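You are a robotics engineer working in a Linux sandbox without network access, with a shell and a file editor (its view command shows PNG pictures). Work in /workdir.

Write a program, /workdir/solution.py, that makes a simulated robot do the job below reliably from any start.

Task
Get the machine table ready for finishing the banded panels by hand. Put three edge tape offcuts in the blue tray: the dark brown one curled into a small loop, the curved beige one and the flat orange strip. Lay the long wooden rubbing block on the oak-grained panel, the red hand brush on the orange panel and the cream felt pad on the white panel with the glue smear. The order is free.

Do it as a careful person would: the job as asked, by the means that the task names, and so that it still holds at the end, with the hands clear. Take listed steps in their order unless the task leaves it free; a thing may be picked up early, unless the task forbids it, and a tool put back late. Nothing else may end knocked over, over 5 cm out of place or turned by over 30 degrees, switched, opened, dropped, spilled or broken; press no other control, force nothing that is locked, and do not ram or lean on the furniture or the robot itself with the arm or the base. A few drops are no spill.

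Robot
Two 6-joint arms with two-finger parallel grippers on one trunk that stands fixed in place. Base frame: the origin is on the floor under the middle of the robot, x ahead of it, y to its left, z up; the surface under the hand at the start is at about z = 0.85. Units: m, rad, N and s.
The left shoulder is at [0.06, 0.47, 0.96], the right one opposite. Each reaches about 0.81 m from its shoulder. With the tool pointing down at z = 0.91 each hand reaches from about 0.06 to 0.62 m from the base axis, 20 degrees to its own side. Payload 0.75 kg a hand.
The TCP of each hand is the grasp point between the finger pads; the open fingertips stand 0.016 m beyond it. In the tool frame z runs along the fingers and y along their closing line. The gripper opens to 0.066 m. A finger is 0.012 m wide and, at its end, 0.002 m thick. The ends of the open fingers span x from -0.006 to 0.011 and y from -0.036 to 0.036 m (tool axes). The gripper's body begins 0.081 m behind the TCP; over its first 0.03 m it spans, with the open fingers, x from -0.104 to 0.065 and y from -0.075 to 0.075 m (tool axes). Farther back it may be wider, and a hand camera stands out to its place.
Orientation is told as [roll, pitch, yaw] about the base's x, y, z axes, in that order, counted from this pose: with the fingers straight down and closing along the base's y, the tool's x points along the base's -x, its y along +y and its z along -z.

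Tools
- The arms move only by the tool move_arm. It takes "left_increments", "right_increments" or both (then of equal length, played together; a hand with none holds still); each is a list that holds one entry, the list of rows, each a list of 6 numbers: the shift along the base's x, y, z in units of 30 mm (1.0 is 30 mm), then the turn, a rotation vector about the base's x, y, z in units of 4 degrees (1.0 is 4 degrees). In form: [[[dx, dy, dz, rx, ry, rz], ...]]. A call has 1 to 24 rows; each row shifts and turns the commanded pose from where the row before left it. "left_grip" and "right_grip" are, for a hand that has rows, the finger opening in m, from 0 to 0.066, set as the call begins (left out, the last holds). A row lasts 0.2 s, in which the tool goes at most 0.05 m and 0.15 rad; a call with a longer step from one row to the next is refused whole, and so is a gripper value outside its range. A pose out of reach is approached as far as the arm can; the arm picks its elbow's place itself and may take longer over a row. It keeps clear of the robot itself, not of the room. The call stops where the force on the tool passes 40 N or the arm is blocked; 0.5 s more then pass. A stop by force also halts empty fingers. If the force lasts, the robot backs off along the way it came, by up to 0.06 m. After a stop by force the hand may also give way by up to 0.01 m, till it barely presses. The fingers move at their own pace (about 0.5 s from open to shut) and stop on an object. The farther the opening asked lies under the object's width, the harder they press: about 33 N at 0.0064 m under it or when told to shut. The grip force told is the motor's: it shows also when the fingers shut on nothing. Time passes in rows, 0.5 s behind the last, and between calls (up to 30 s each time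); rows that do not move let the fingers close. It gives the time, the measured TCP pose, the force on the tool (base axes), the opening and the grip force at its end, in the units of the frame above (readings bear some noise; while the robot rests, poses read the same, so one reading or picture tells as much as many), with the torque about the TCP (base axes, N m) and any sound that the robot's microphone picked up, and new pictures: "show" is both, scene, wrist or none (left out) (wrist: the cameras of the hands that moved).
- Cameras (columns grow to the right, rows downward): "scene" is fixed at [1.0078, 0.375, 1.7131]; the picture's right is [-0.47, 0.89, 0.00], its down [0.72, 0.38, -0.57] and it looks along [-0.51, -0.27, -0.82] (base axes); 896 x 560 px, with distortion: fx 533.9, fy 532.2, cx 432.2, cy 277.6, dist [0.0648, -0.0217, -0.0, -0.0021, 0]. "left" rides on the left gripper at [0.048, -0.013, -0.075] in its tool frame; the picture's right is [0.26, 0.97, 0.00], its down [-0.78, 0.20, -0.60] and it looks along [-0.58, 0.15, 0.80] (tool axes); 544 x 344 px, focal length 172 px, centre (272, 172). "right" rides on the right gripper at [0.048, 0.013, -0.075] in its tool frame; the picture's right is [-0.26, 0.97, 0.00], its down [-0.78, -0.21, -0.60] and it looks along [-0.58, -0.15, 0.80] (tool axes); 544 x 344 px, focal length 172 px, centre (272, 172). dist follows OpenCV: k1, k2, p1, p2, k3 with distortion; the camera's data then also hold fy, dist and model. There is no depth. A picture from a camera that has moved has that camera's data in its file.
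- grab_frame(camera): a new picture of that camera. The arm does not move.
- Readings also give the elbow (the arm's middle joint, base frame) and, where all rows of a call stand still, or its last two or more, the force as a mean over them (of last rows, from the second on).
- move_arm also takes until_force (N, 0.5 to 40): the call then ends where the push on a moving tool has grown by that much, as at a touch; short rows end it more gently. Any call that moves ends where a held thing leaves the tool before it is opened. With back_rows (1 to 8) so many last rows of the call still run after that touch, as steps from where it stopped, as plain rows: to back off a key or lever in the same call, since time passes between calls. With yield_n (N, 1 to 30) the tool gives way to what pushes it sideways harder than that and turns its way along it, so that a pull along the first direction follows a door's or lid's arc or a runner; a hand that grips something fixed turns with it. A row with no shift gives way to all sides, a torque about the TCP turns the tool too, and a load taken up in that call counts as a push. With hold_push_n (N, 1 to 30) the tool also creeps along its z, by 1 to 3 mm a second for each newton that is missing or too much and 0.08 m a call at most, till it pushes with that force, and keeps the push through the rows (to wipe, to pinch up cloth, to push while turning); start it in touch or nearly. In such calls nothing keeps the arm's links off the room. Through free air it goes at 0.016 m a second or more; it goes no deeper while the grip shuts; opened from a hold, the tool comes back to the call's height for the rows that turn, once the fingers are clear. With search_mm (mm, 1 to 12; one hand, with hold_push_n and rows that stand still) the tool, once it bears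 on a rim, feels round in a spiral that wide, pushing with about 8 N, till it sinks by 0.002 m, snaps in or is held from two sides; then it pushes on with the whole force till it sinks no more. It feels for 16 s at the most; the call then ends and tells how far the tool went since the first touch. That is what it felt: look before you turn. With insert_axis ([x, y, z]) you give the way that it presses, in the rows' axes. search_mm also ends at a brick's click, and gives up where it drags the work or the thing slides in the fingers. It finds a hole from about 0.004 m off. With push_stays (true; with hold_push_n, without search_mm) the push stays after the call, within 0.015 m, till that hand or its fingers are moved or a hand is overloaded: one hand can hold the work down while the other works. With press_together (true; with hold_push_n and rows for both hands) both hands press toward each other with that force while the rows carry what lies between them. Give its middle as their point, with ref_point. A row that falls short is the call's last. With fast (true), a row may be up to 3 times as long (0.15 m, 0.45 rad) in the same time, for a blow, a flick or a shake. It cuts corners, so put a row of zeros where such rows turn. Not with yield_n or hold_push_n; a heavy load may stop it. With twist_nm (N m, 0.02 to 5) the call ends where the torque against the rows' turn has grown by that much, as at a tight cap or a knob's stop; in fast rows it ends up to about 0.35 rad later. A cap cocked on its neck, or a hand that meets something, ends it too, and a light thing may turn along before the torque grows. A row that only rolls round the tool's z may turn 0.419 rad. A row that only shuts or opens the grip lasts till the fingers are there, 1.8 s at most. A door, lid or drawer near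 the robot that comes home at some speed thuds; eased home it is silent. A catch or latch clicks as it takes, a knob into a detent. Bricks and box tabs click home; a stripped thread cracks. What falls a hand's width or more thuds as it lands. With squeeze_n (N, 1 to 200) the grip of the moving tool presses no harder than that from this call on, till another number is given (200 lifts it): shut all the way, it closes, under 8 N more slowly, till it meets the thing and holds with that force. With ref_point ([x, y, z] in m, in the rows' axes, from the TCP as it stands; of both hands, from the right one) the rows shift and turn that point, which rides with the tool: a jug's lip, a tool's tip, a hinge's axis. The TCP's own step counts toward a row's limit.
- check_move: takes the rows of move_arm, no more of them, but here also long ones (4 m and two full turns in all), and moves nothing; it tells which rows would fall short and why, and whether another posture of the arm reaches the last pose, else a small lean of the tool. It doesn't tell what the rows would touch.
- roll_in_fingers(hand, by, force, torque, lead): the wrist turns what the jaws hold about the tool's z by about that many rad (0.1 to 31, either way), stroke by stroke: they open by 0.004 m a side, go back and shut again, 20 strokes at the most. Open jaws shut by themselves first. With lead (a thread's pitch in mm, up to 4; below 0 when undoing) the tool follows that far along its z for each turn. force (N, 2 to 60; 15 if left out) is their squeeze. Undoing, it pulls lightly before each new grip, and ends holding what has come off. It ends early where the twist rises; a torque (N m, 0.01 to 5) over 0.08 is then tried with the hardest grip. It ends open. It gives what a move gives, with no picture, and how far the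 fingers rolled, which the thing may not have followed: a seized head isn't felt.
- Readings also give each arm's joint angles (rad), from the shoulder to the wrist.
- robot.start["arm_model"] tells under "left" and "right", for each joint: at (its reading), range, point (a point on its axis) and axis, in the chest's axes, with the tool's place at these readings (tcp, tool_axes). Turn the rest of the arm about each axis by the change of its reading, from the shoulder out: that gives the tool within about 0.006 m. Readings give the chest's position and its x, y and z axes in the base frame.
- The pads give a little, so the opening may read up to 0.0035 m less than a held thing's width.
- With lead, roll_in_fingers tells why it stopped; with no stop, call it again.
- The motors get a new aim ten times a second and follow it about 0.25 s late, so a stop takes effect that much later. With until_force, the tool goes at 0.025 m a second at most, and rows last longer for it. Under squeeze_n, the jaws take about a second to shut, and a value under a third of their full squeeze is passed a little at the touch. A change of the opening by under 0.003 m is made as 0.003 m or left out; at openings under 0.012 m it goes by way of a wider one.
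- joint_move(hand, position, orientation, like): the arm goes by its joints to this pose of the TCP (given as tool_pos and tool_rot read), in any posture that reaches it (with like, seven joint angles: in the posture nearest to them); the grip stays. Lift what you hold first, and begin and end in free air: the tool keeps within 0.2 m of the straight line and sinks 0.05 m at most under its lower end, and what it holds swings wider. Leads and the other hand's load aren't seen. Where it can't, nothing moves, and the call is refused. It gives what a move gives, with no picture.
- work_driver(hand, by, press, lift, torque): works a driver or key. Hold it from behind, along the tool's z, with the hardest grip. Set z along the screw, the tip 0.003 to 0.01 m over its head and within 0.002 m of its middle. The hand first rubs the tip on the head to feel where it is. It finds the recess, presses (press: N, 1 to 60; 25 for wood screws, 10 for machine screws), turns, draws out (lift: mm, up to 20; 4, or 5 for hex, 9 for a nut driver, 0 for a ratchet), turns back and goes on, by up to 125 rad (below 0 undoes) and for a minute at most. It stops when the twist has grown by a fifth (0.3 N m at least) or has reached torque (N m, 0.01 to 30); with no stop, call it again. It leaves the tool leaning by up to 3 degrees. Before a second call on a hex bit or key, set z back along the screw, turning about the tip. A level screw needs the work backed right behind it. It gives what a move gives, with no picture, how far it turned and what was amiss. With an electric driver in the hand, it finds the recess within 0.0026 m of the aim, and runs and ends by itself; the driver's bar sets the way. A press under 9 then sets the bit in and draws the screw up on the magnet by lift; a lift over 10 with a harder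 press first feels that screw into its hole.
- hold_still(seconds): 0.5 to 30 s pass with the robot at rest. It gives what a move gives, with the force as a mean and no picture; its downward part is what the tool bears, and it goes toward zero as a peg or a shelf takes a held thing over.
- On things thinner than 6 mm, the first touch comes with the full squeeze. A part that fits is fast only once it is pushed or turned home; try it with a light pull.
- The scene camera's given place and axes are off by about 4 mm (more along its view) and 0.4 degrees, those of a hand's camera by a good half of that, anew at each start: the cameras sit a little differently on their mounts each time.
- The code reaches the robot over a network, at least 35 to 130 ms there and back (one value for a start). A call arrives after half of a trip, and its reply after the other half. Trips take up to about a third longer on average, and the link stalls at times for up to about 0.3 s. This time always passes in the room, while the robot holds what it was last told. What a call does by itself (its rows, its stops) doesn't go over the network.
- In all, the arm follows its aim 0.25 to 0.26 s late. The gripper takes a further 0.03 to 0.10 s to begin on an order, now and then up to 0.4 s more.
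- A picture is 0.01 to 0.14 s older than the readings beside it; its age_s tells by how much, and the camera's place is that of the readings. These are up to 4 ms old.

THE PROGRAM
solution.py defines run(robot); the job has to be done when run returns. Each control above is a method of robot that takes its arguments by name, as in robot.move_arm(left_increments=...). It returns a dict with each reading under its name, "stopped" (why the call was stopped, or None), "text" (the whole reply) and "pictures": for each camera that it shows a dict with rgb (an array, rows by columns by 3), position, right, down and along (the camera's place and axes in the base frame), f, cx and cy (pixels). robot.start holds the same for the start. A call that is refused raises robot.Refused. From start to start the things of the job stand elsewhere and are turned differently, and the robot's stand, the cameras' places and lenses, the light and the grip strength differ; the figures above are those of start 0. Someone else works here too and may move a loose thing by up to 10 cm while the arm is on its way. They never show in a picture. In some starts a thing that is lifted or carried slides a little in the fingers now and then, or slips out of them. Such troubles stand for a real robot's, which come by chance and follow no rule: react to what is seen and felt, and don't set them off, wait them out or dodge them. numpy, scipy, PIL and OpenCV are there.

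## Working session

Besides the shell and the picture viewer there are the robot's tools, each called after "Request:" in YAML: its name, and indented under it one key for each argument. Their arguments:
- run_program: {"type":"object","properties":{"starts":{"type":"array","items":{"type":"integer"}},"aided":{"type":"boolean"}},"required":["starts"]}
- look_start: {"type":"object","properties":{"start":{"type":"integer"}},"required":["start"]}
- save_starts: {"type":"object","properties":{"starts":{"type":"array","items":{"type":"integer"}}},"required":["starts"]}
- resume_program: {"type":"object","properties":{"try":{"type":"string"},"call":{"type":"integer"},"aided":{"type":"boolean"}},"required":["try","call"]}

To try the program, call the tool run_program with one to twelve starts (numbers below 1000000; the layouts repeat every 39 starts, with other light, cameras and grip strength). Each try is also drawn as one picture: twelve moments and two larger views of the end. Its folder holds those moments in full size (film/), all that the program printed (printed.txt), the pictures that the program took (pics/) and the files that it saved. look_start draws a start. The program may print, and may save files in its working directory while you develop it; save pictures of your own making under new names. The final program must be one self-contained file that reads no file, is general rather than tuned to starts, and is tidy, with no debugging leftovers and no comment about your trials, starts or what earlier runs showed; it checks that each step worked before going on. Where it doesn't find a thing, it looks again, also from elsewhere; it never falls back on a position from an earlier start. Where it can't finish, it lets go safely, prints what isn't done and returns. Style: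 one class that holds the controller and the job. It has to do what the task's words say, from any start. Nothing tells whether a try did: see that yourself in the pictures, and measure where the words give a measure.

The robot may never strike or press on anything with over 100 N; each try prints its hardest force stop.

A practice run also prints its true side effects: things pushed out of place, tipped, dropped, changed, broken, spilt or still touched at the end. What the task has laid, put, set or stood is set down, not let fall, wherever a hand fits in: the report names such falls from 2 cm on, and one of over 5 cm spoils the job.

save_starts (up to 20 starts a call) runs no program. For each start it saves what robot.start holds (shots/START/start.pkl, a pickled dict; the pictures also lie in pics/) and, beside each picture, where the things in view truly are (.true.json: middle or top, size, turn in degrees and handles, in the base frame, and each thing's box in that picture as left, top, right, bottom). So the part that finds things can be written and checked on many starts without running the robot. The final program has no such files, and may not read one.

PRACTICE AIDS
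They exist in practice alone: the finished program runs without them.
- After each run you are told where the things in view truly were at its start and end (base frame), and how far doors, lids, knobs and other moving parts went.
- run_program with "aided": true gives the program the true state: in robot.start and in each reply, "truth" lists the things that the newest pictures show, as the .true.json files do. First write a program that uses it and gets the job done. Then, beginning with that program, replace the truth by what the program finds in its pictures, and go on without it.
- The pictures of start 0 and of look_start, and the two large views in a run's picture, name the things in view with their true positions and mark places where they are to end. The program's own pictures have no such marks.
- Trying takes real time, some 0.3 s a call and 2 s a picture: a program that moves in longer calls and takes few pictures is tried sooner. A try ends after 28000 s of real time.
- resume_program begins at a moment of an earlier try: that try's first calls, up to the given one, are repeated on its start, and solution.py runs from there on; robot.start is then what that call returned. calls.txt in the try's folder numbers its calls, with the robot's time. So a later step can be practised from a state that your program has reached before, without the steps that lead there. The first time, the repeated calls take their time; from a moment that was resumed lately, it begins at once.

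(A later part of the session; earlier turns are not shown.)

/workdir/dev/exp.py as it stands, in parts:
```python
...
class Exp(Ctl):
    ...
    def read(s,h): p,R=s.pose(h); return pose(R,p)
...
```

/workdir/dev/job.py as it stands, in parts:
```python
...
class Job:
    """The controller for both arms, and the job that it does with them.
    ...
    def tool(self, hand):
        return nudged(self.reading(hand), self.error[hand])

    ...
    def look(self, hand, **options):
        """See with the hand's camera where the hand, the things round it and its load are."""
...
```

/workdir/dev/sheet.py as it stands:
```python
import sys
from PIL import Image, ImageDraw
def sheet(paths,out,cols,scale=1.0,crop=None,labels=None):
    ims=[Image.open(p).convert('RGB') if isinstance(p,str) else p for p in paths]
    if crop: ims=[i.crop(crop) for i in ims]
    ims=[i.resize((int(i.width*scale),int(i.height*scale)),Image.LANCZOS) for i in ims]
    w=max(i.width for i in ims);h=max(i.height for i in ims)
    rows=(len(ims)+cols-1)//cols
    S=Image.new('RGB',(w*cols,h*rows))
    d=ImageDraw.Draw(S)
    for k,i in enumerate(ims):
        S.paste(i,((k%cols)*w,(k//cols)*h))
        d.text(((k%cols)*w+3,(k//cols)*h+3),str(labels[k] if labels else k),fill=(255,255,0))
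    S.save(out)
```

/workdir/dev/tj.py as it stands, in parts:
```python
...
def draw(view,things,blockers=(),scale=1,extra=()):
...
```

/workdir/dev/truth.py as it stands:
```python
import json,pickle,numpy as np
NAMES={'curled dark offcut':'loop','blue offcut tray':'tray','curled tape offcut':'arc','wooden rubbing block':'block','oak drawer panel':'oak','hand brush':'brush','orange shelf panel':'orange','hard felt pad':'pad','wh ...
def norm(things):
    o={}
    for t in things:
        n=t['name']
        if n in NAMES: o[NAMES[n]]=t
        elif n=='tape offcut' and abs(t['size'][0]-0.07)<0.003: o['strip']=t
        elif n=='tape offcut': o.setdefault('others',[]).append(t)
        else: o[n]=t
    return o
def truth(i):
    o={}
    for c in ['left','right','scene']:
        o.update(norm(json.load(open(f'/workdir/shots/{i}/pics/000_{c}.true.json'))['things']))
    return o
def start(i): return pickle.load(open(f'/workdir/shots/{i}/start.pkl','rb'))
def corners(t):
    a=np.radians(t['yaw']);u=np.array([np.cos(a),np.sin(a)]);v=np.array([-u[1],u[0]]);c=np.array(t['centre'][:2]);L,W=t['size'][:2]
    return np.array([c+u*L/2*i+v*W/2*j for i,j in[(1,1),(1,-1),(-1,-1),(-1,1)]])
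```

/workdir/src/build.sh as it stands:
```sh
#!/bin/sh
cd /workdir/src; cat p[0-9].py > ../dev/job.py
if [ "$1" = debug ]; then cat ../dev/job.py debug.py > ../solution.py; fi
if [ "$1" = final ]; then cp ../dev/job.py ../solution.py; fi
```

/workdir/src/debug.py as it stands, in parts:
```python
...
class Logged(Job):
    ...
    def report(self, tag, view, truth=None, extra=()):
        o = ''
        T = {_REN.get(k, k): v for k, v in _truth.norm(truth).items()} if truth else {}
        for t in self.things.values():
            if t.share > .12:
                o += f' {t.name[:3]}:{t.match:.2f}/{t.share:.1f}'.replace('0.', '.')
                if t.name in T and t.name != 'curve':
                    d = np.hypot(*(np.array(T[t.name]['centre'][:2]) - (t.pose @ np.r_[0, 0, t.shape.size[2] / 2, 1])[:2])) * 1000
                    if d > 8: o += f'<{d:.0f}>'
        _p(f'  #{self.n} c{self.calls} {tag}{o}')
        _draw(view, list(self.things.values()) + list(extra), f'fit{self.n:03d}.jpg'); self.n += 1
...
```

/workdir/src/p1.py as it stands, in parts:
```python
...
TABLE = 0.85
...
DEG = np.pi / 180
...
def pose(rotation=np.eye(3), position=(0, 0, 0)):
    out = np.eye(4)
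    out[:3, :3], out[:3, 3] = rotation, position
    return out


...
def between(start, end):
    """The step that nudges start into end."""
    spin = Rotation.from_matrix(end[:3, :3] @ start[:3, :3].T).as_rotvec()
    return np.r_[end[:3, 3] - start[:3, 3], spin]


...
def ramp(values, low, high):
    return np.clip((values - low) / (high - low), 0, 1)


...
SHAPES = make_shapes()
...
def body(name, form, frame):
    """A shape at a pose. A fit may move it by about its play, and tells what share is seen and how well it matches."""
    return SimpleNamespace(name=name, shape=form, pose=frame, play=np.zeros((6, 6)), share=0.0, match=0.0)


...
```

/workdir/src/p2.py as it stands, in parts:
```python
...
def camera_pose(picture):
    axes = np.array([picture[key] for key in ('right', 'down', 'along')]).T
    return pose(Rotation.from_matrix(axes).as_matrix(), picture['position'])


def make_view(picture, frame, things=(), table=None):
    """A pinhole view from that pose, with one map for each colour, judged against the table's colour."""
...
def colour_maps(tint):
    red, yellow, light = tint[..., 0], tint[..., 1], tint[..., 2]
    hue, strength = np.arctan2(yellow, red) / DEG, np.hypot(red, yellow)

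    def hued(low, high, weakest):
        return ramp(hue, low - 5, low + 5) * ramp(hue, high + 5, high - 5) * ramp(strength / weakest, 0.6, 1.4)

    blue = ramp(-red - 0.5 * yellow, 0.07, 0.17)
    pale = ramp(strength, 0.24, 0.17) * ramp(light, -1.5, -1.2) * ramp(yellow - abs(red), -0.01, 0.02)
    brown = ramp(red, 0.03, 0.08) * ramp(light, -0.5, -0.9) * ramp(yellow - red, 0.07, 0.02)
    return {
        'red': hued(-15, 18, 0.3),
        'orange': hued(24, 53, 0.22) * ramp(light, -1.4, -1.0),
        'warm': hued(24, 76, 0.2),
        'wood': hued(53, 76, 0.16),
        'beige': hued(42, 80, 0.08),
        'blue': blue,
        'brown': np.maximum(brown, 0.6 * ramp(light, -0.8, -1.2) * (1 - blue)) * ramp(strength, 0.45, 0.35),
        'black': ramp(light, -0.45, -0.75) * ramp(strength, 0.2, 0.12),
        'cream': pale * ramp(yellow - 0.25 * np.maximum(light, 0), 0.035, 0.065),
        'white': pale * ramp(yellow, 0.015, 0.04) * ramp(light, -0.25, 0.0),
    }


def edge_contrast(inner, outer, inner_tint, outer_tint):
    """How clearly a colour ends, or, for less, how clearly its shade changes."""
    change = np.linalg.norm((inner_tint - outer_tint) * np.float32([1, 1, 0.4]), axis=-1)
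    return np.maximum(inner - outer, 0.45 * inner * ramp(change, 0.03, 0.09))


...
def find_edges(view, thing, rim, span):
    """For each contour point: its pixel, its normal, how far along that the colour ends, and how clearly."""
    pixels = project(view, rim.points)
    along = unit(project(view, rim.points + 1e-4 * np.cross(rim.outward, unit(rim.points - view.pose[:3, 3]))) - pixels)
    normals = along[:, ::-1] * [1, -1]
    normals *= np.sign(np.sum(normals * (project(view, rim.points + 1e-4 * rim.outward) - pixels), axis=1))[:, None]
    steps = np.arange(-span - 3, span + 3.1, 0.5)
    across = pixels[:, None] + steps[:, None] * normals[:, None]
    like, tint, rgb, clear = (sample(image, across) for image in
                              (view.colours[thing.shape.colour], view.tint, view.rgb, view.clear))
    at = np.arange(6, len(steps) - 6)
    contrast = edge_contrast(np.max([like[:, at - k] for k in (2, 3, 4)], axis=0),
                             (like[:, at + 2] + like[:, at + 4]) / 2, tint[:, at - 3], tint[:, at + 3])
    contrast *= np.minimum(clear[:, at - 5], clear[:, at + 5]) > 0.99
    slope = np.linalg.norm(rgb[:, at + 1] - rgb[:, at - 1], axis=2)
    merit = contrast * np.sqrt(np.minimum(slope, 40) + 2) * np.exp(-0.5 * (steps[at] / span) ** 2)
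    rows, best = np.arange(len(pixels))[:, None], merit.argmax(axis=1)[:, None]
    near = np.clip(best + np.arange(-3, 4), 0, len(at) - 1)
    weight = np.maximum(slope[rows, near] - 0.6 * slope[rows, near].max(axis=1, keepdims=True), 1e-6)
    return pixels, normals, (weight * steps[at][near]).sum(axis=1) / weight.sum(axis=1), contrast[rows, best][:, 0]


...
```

View /workdir/view/a.png

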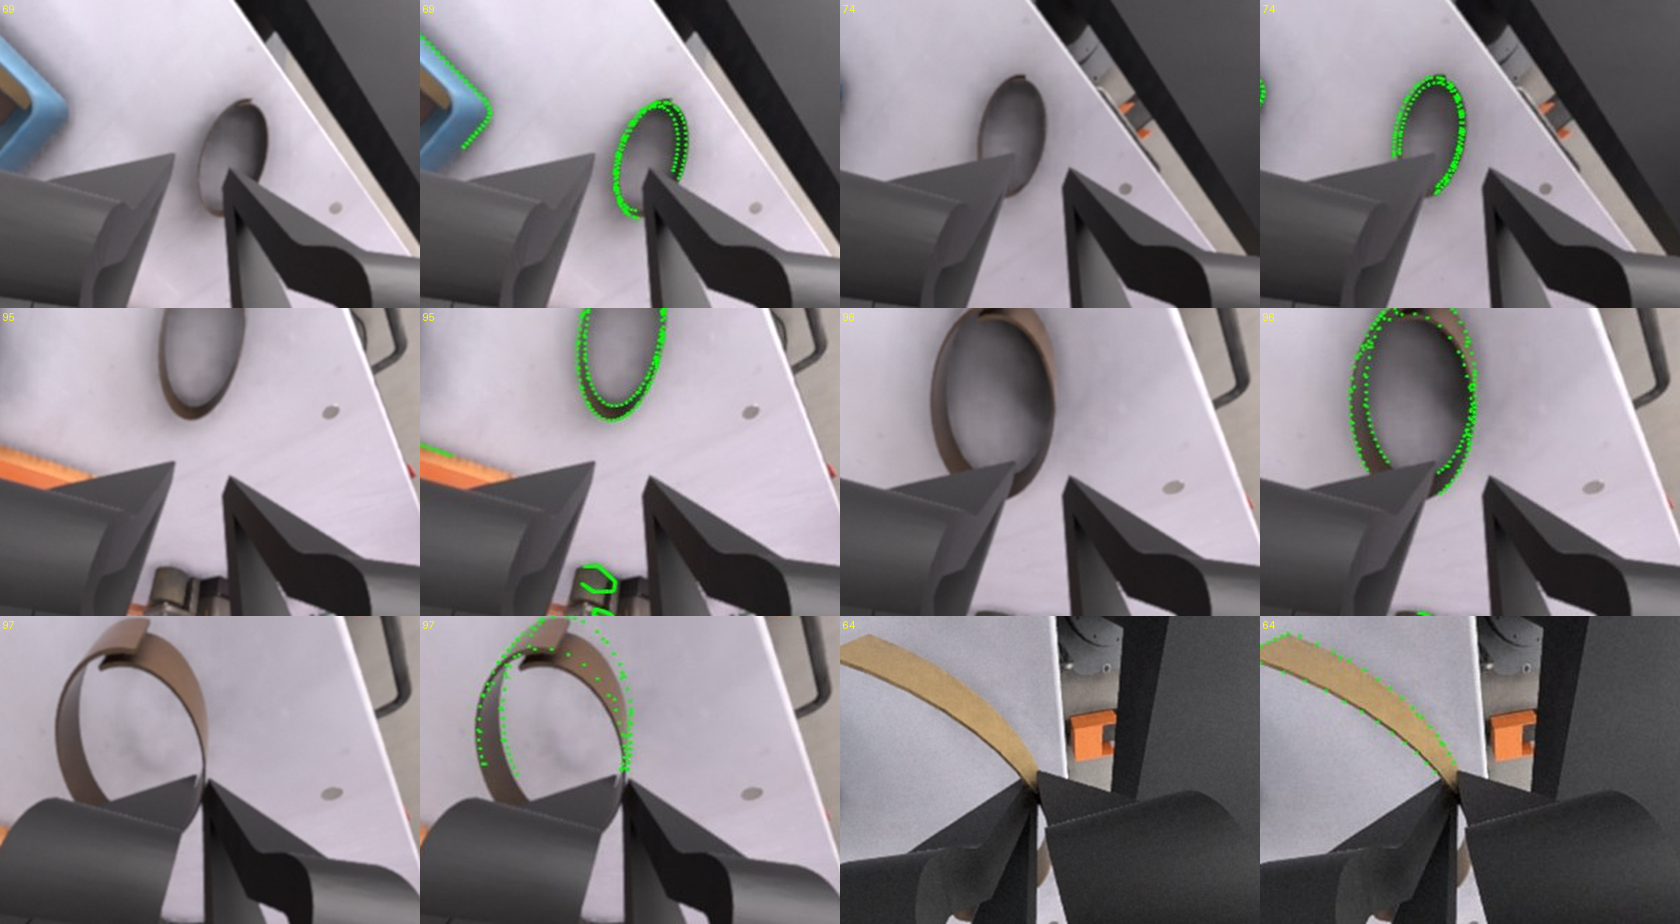

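```bash
cd /workdir; sed -n 72,84p runs/012_start0/calls.txt | cut -c1-400; cd dev; export OMP_NUM_THREADS=1 OPENBLAS_NUM_THREADS=1; cat > v1.py <<'E'
from tj import *
from sheet import sheet
import sys
r='/workdir/runs/012_start0/'
def load(k,r=r):
    h,s,rep=pickle.load(open(r+f'look{k:03d}.pkl','rb'))
    return h,s,rep
if __name__=='__main__':
  for k,pts in [(97,[(215,35),(235,60),(255,70),(180,70),(178,120),(190,140),(270,100)]),(96,[(200,70),(205,120),(265,30),(250,25)]),(95,[(265,95),(250,75)]),(30,[(260,90),(260,50),(240,110),(290,100),(200,100),(350,40),(262,160)]),(29,[(250,90),(250,50),(260,160),(160,100),(350,40)])]:
    h,s,rep=load(k); p=rep['pictures'][h]
    v=make_view(p,camera_pose(p),(),s['table_tints'].get(h)); print(k,'table',v.table,s['table_tints'][h])
    for x,y in pts: print('  ',(x,y),v.rgb[y,x],v.tint[y,x].round(2),{c:round(float(m[y,x]),2) for c,m in v.colours.items() if m[y,x]>.1})
E
python3 v1.py
```

```text
72 110.8 s move_arm
73 111.6 s move_arm
74 112.4 s move_arm
75 114.4 s move_arm
76 115.2 s move_arm
77 116.1 s move_arm
78 116.9 s move_arm
79 117.7 s move_arm
80 119.3 s move_arm
81 120.1 s move_arm
82 121.0 s move_arm
83 121.8 s move_arm
84 123.0 s move_arm
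97 table [ 0.046  -0.0556  5.2263] [ 0.0524 -0.0622  5.2591]
   (215, 35) [138. 113. 105.] [ 0.14  0.12 -0.4 ] {'orange': 0.33, 'warm': 0.43, 'beige': 0.31}
   (235, 60) [116. 105. 108.] [ 0.05  0.03 -0.46] {}
   (255, 70) [133. 104.  87.] [ 0.19  0.22 -0.52] {'orange': 0.79, 'warm': 1.0, 'wood': 0.12, 'beige': 1.0}
   (180, 70) [127. 116. 119.] [ 0.04  0.03 -0.42] {}
   (178, 120) [84. 70. 67.] [ 0.12  0.1  -0.85] {'orange': 0.1, 'warm': 0.19, 'beige': 0.25, 'brown': 0.86, 'black': 0.62}
   (190, 140) [74. 61. 57.] [ 0.13  0.13 -0.98] {'orange': 0.29, 'warm': 0.4, 'beige': 0.62, 'brown': 1.0, 'black': 0.21}
   (270, 100) [83. 70. 67.] [ 0.1   0.08 -0.7 ] {'beige': 0.22, 'brown': 0.51, 'black': 0.79}
96 table [ 0.0495 -0.0581  5.2544] [ 0.0549 -0.0622  5.2843]
   (200, 70) [93. 83. 85.] [ 0.06  0.04 -0.72] {'brown': 0.31, 'black': 0.91}
   (205, 120) [79. 64. 59.] [ 0.14  0.13 -0.96] {'orange': 0.35, 'warm': 0.46, 'beige': 0.64, 'brown': 1.0}
   (265, 30) [129. 104.  93.] [ 0.15  0.16 -0.52] {'orange': 0.51, 'warm': 0.64, 'beige': 0.97, 'cream': 0.16}
   (250, 25) [84. 68. 61.] [ 0.15  0.16 -0.92] {'orange': 0.47, 'warm': 0.59, 'beige': 1.0, 'brown': 1.0, 'cream': 0.26}
95 table [ 0.0523 -0.0571  5.2593] [ 0.0514 -0.0596  5.3142]
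   (265, 95) [69. 54. 45.] [ 0.18  0.22 -1.15] {'orange': 0.41, 'warm': 1.0, 'wood': 0.24, 'beige': 1.0, 'brown': 0.65}
   (250, 75) [80. 67. 63.] [ 0.11  0.1  -0.89] {'warm': 0.17, 'beige': 0.66, 'brown': 0.98, 'black': 0.65, 'cream': 0.16}
30 table [ 0.0277 -0.0456  5.1711] [ 0.0264 -0.0421  5.2299]
   (260, 90) [159. 154. 141.] [ 0.01  0.13 -0.11] {'cream': 1.0, 'white': 0.56}
   (260, 50) [186. 177. 166.] [0.02 0.11 0.03] {'beige': 0.36, 'cream': 1.0, 'white': 1.0}
   (240, 110) [118. 114. 108.] [ 0.01  0.09 -0.4 ] {'cream': 1.0}
   (290, 100) [167. 159. 149.] [ 0.02  0.11 -0.07] {'beige': 0.31, 'cream': 1.0, 'white': 0.73}
   (200, 100) [180. 179. 172.] [-0.01  0.08  0.04] {'cream': 1.0, 'white': 1.0}
   (350, 40) [207. 203. 196.] [-0.01  0.08  0.16] {'cream': 0.21, 'white': 1.0}
   (262, 160) [165. 162. 160.] [-0.01  0.07 -0.05] {'cream': 1.0, 'white': 0.81}
29 table [ 0.0255 -0.0418  5.2199] [ 0.0267 -0.0438  5.1924]
   (250, 90) [134. 128. 119.] [ 0.01  0.11 -0.34] {'beige': 0.16, 'cream': 1.0}
   (250, 50) [204. 196. 183.] [0.01 0.1  0.08] {'cream': 1.0, 'white': 1.0}
   (260, 160) [135. 127. 118.] [ 0.03  0.11 -0.33] {'beige': 0.82, 'cream': 1.0}
   (160, 100) [184. 179. 175.] [0.   0.06 0.01] {'cream': 0.71, 'white': 1.0}
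   (350, 40) [197. 193. 187.] [-0.01  0.07  0.07] {'cream': 0.62, 'white': 1.0}
```

```bash
cd /workdir/dev; cat > rp.py <<'E'
"""offline replay of saved looks"""
from tj import *
import copy, glob
class Fake:
    class Refused(Exception): pass
    def __init__(s,rep): s.start=rep
    def move_arm(s,**k): return s.start
def load(run,k):
    d=glob.glob(f'/workdir/runs/{run:03d}_*')[0]
    return pickle.load(open(f'{d}/look{k:03d}.pkl','rb'))
def looks(run): return sorted(int(p[-7:-4]) for p in glob.glob(f'/workdir/runs/{run:03d}_*/look*.pkl'))
def job_at(run,k):
    h,s,rep=load(run,k)
    j=Job(Fake(rep)); s=dict(s); th=s.pop('things'); held=s.pop('held')
    for a,v in s.items():
        if hasattr(j,a) and (getattr(j,a) is None or type(getattr(j,a))==type(v)): setattr(j,a,v)
    j.things={n:body(n,SHAPES[n][i],p) for n,(i,p) in th.items()}
    if held: j.held=SimpleNamespace(hand=held[0],thing=j.things[held[1]],grip=held[2]); j.held.thing.pose=j.tool(h)@held[2]
    return j,h,rep
def replay(run,k):
    j,h,rep=job_at(run,k); v=j.look(h); return j,h,v,rep
def summary(j): return ' '.join(f'{t.name[:3]}:{t.match:.2f}/{t.share:.1f}' for t in j.things.values() if t.share>.12).replace('0.','.')
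E
cat > v2.py <<'E'
from rp import *
from sheet import sheet
ims=[]
for k,box in [(74,(220,60,330,170)),(69,(240,70,350,180)),(67,(80,10,220,150)),(30,(200,20,340,160)),(33,(170,40,280,150))]:
    j,h,v,rep=replay(12,k)
    x0,y0,x1,y1=box
    def im(a): return Image.fromarray(np.uint8(np.clip(a[y0:y1,x0:x1],0,255))).resize((330,330),Image.BICUBIC)
    L=v.tint[...,2]; bh=cv2.morphologyEx(L,cv2.MORPH_BLACKHAT,np.ones((5,5)))
    ims+=[im(v.rgb),im(128+v.tint[...,0]*800),im(128+v.tint[...,1]*800),im(200+L*200),im(bh*1000)]
sheet(ims,'/workdir/view/a.png',5)
E
export OMP_NUM_THREADS=1 OPENBLAS_NUM_THREADS=1; python3 v2.py
```

```text
(no output)
```

View /workdir/view/a.png

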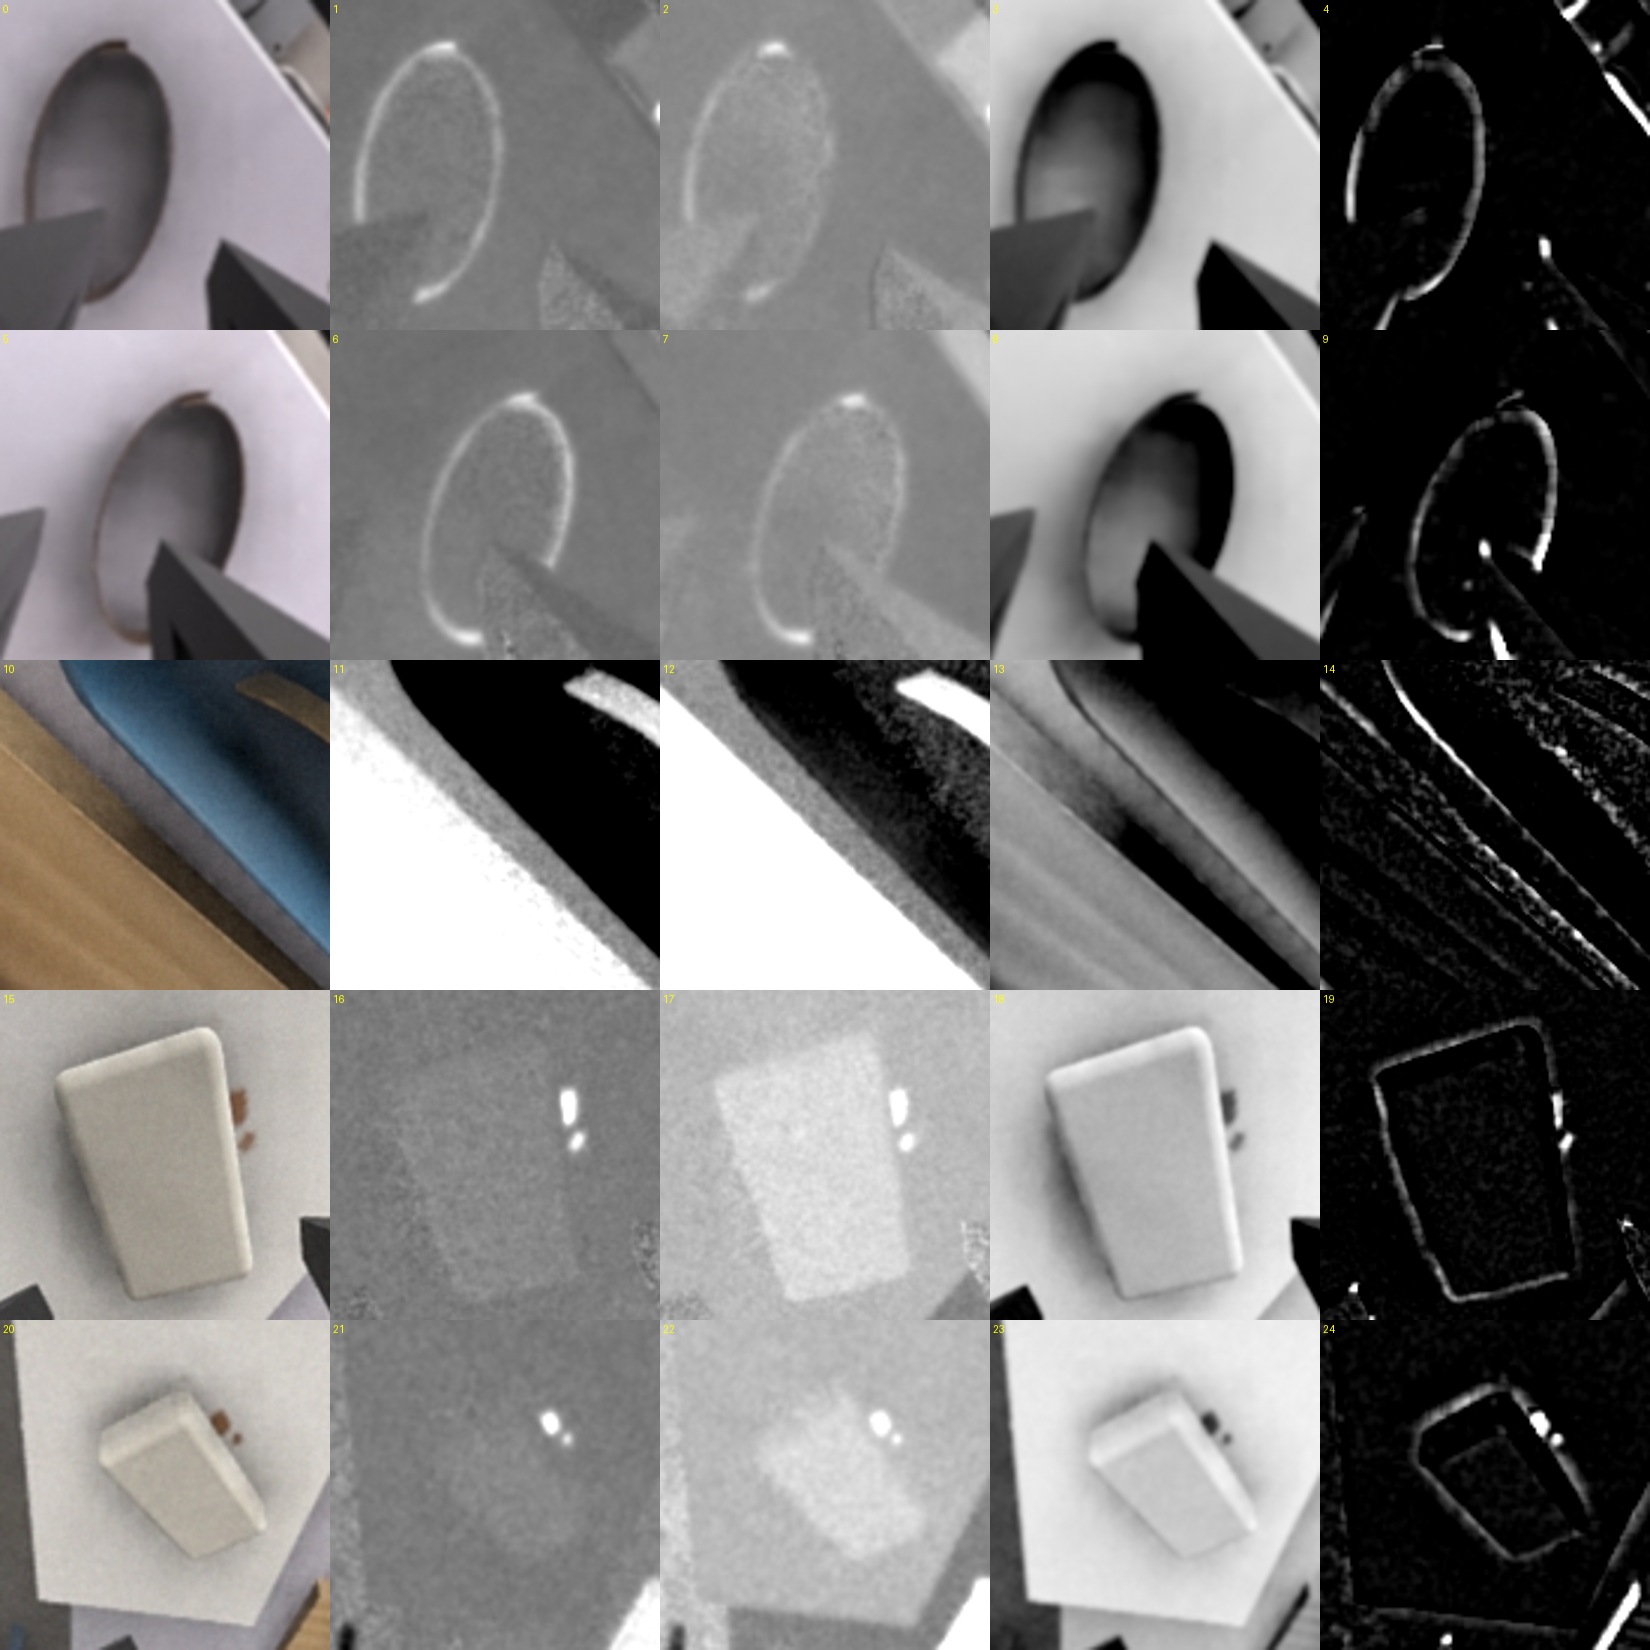

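```bash
cd /workdir/src; python3 - <<'E'
import re
s=open('p2.py').read()
s=s.replace("""    brown = ramp(red, 0.03, 0.08) * ramp(light, -0.5, -0.9) * ramp(yellow - red, 0.07, 0.02)
""","""    hairline = ramp(red - cv2.medianBlur(np.ascontiguousarray(red), 5), 0.004, 0.016) * ramp(red, 0.015, 0.04)
    brown = np.maximum(ramp(red, 0.04, 0.09), hairline) * ramp(light, -0.2, -0.45) * ramp(yellow - red, 0.08, 0.03)
""")
s=s.replace('''def edge_contrast(inner, outer, inner_tint, outer_tint):
    """How clearly a colour ends, or, for less, how clearly its shade changes."""
    change = np.linalg.norm((inner_tint - outer_tint) * np.float32([1, 1, 0.4]), axis=-1)
    return np.maximum(inner - outer, 0.45 * inner * ramp(change, 0.03, 0.09))
''','''def edge_contrast(thing, inner, outer, tint_change):
    """How clearly a colour ends or changes its shade, which is all there is to see on a panel of like colour."""
    change = np.linalg.norm(tint_change * np.float32([2, 2, 0.4]), axis=-1)
    worth = 0.7 if thing.pose[2, 3] > TABLE + 0.012 else 0.45
    return np.maximum(inner - outer, worth * inner * ramp(change, 0.04, 0.1))
''')
s=s.replace('''    contrast = edge_contrast(np.max([like[:, at - k] for k in (2, 3, 4)], axis=0),
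                             (like[:, at + 2] + like[:, at + 4]) / 2, tint[:, at - 3], tint[:, at + 3])
''','''    contrast = edge_contrast(thing, np.max([like[:, at - k] for k in (2, 3, 4)], axis=0),
                             (like[:, at + 2] + like[:, at + 4]) / 2,
                             np.mean([tint[:, at - k] - tint[:, at + k] for k in (2, 4, 6)], axis=0))
''')
open('p2.py','w').write(s)
E
./build.sh; cd ../dev; cat > v3.py <<'E'
from rp import *
from sheet import sheet
import sys
run=int(sys.argv[1]); ks=[int(a) for a in sys.argv[2:]]
ims=[]
for k in ks:
    j,h,rep=job_at(run,k); g=j.held and j.held.grip; v=j.look(h)
    print(k,h,summary(j), (between(np.linalg.inv(g),np.linalg.inv(j.held.grip))*np.repeat([1000,1/DEG],3)).round(1) if j.held else '')
    ims.append(draw(v,list(j.things.values())))
sheet(ims,'/workdir/view/a.png',3,labels=ks)
E
export OMP_NUM_THREADS=1 OPENBLAS_NUM_THREADS=1; python3 v3.py 12 28 29 30 33 16 69 74 79 95 96 97 67
```

```text
28 right oak:.95/.4 whi:.99/.3 blo:.91/.8 pad:.72/.8 [ 0.4  0.8 -3.3 -1.9  5.1  0.5]
29 right oak:1.00/.5 whi:.99/.4 blo:.96/1.0 pad:.68/.8 [ 0.1  0.1 -0.1 -1.  -0.  -0.3]
30 right ora:.98/.2 oak:.98/.6 whi:.98/.5 blo:.97/1.0 pad:.60/1.0 str:.94/.2 
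33 right tra:.95/.5 ora:.91/.2 oak:.99/.7 whi:.99/.8 blo:.95/1.0 pad:.41/1.0 str:1.00/.9 loo:.86/.4 cur:.98/1.0 
16 right tra:.79/.2 ora:.96/.3 oak:.99/.5 bru:.93/.2 blo:.97/.9 
69 left tra:.96/.3 str:.80/.7 loo:.55/.9 cur:.70/.4 
74 left tra:1.00/.2 str:.84/.6 loo:.54/.8 cur:.75/.2 
79 left tra:.98/.2 str:.84/.6 loo:.43/.8 cur:.76/.3 
95 left tra:.79/.4 pad:.42/.8 loo:.81/.8 cur:.28/1.0 
96 left tra:.78/.1 pad:.51/.6 loo:.65/.9 cur:.17/1.0 
97 left tra:.78/.2 loo:.64/.6 [-1.2  0.2 -1.8  0.6 -0.8 -1.3]
67 right tra:.99/.3 oak:.98/.2 blo:.99/.3 str:.98/.9 cur:.53/.9 
```

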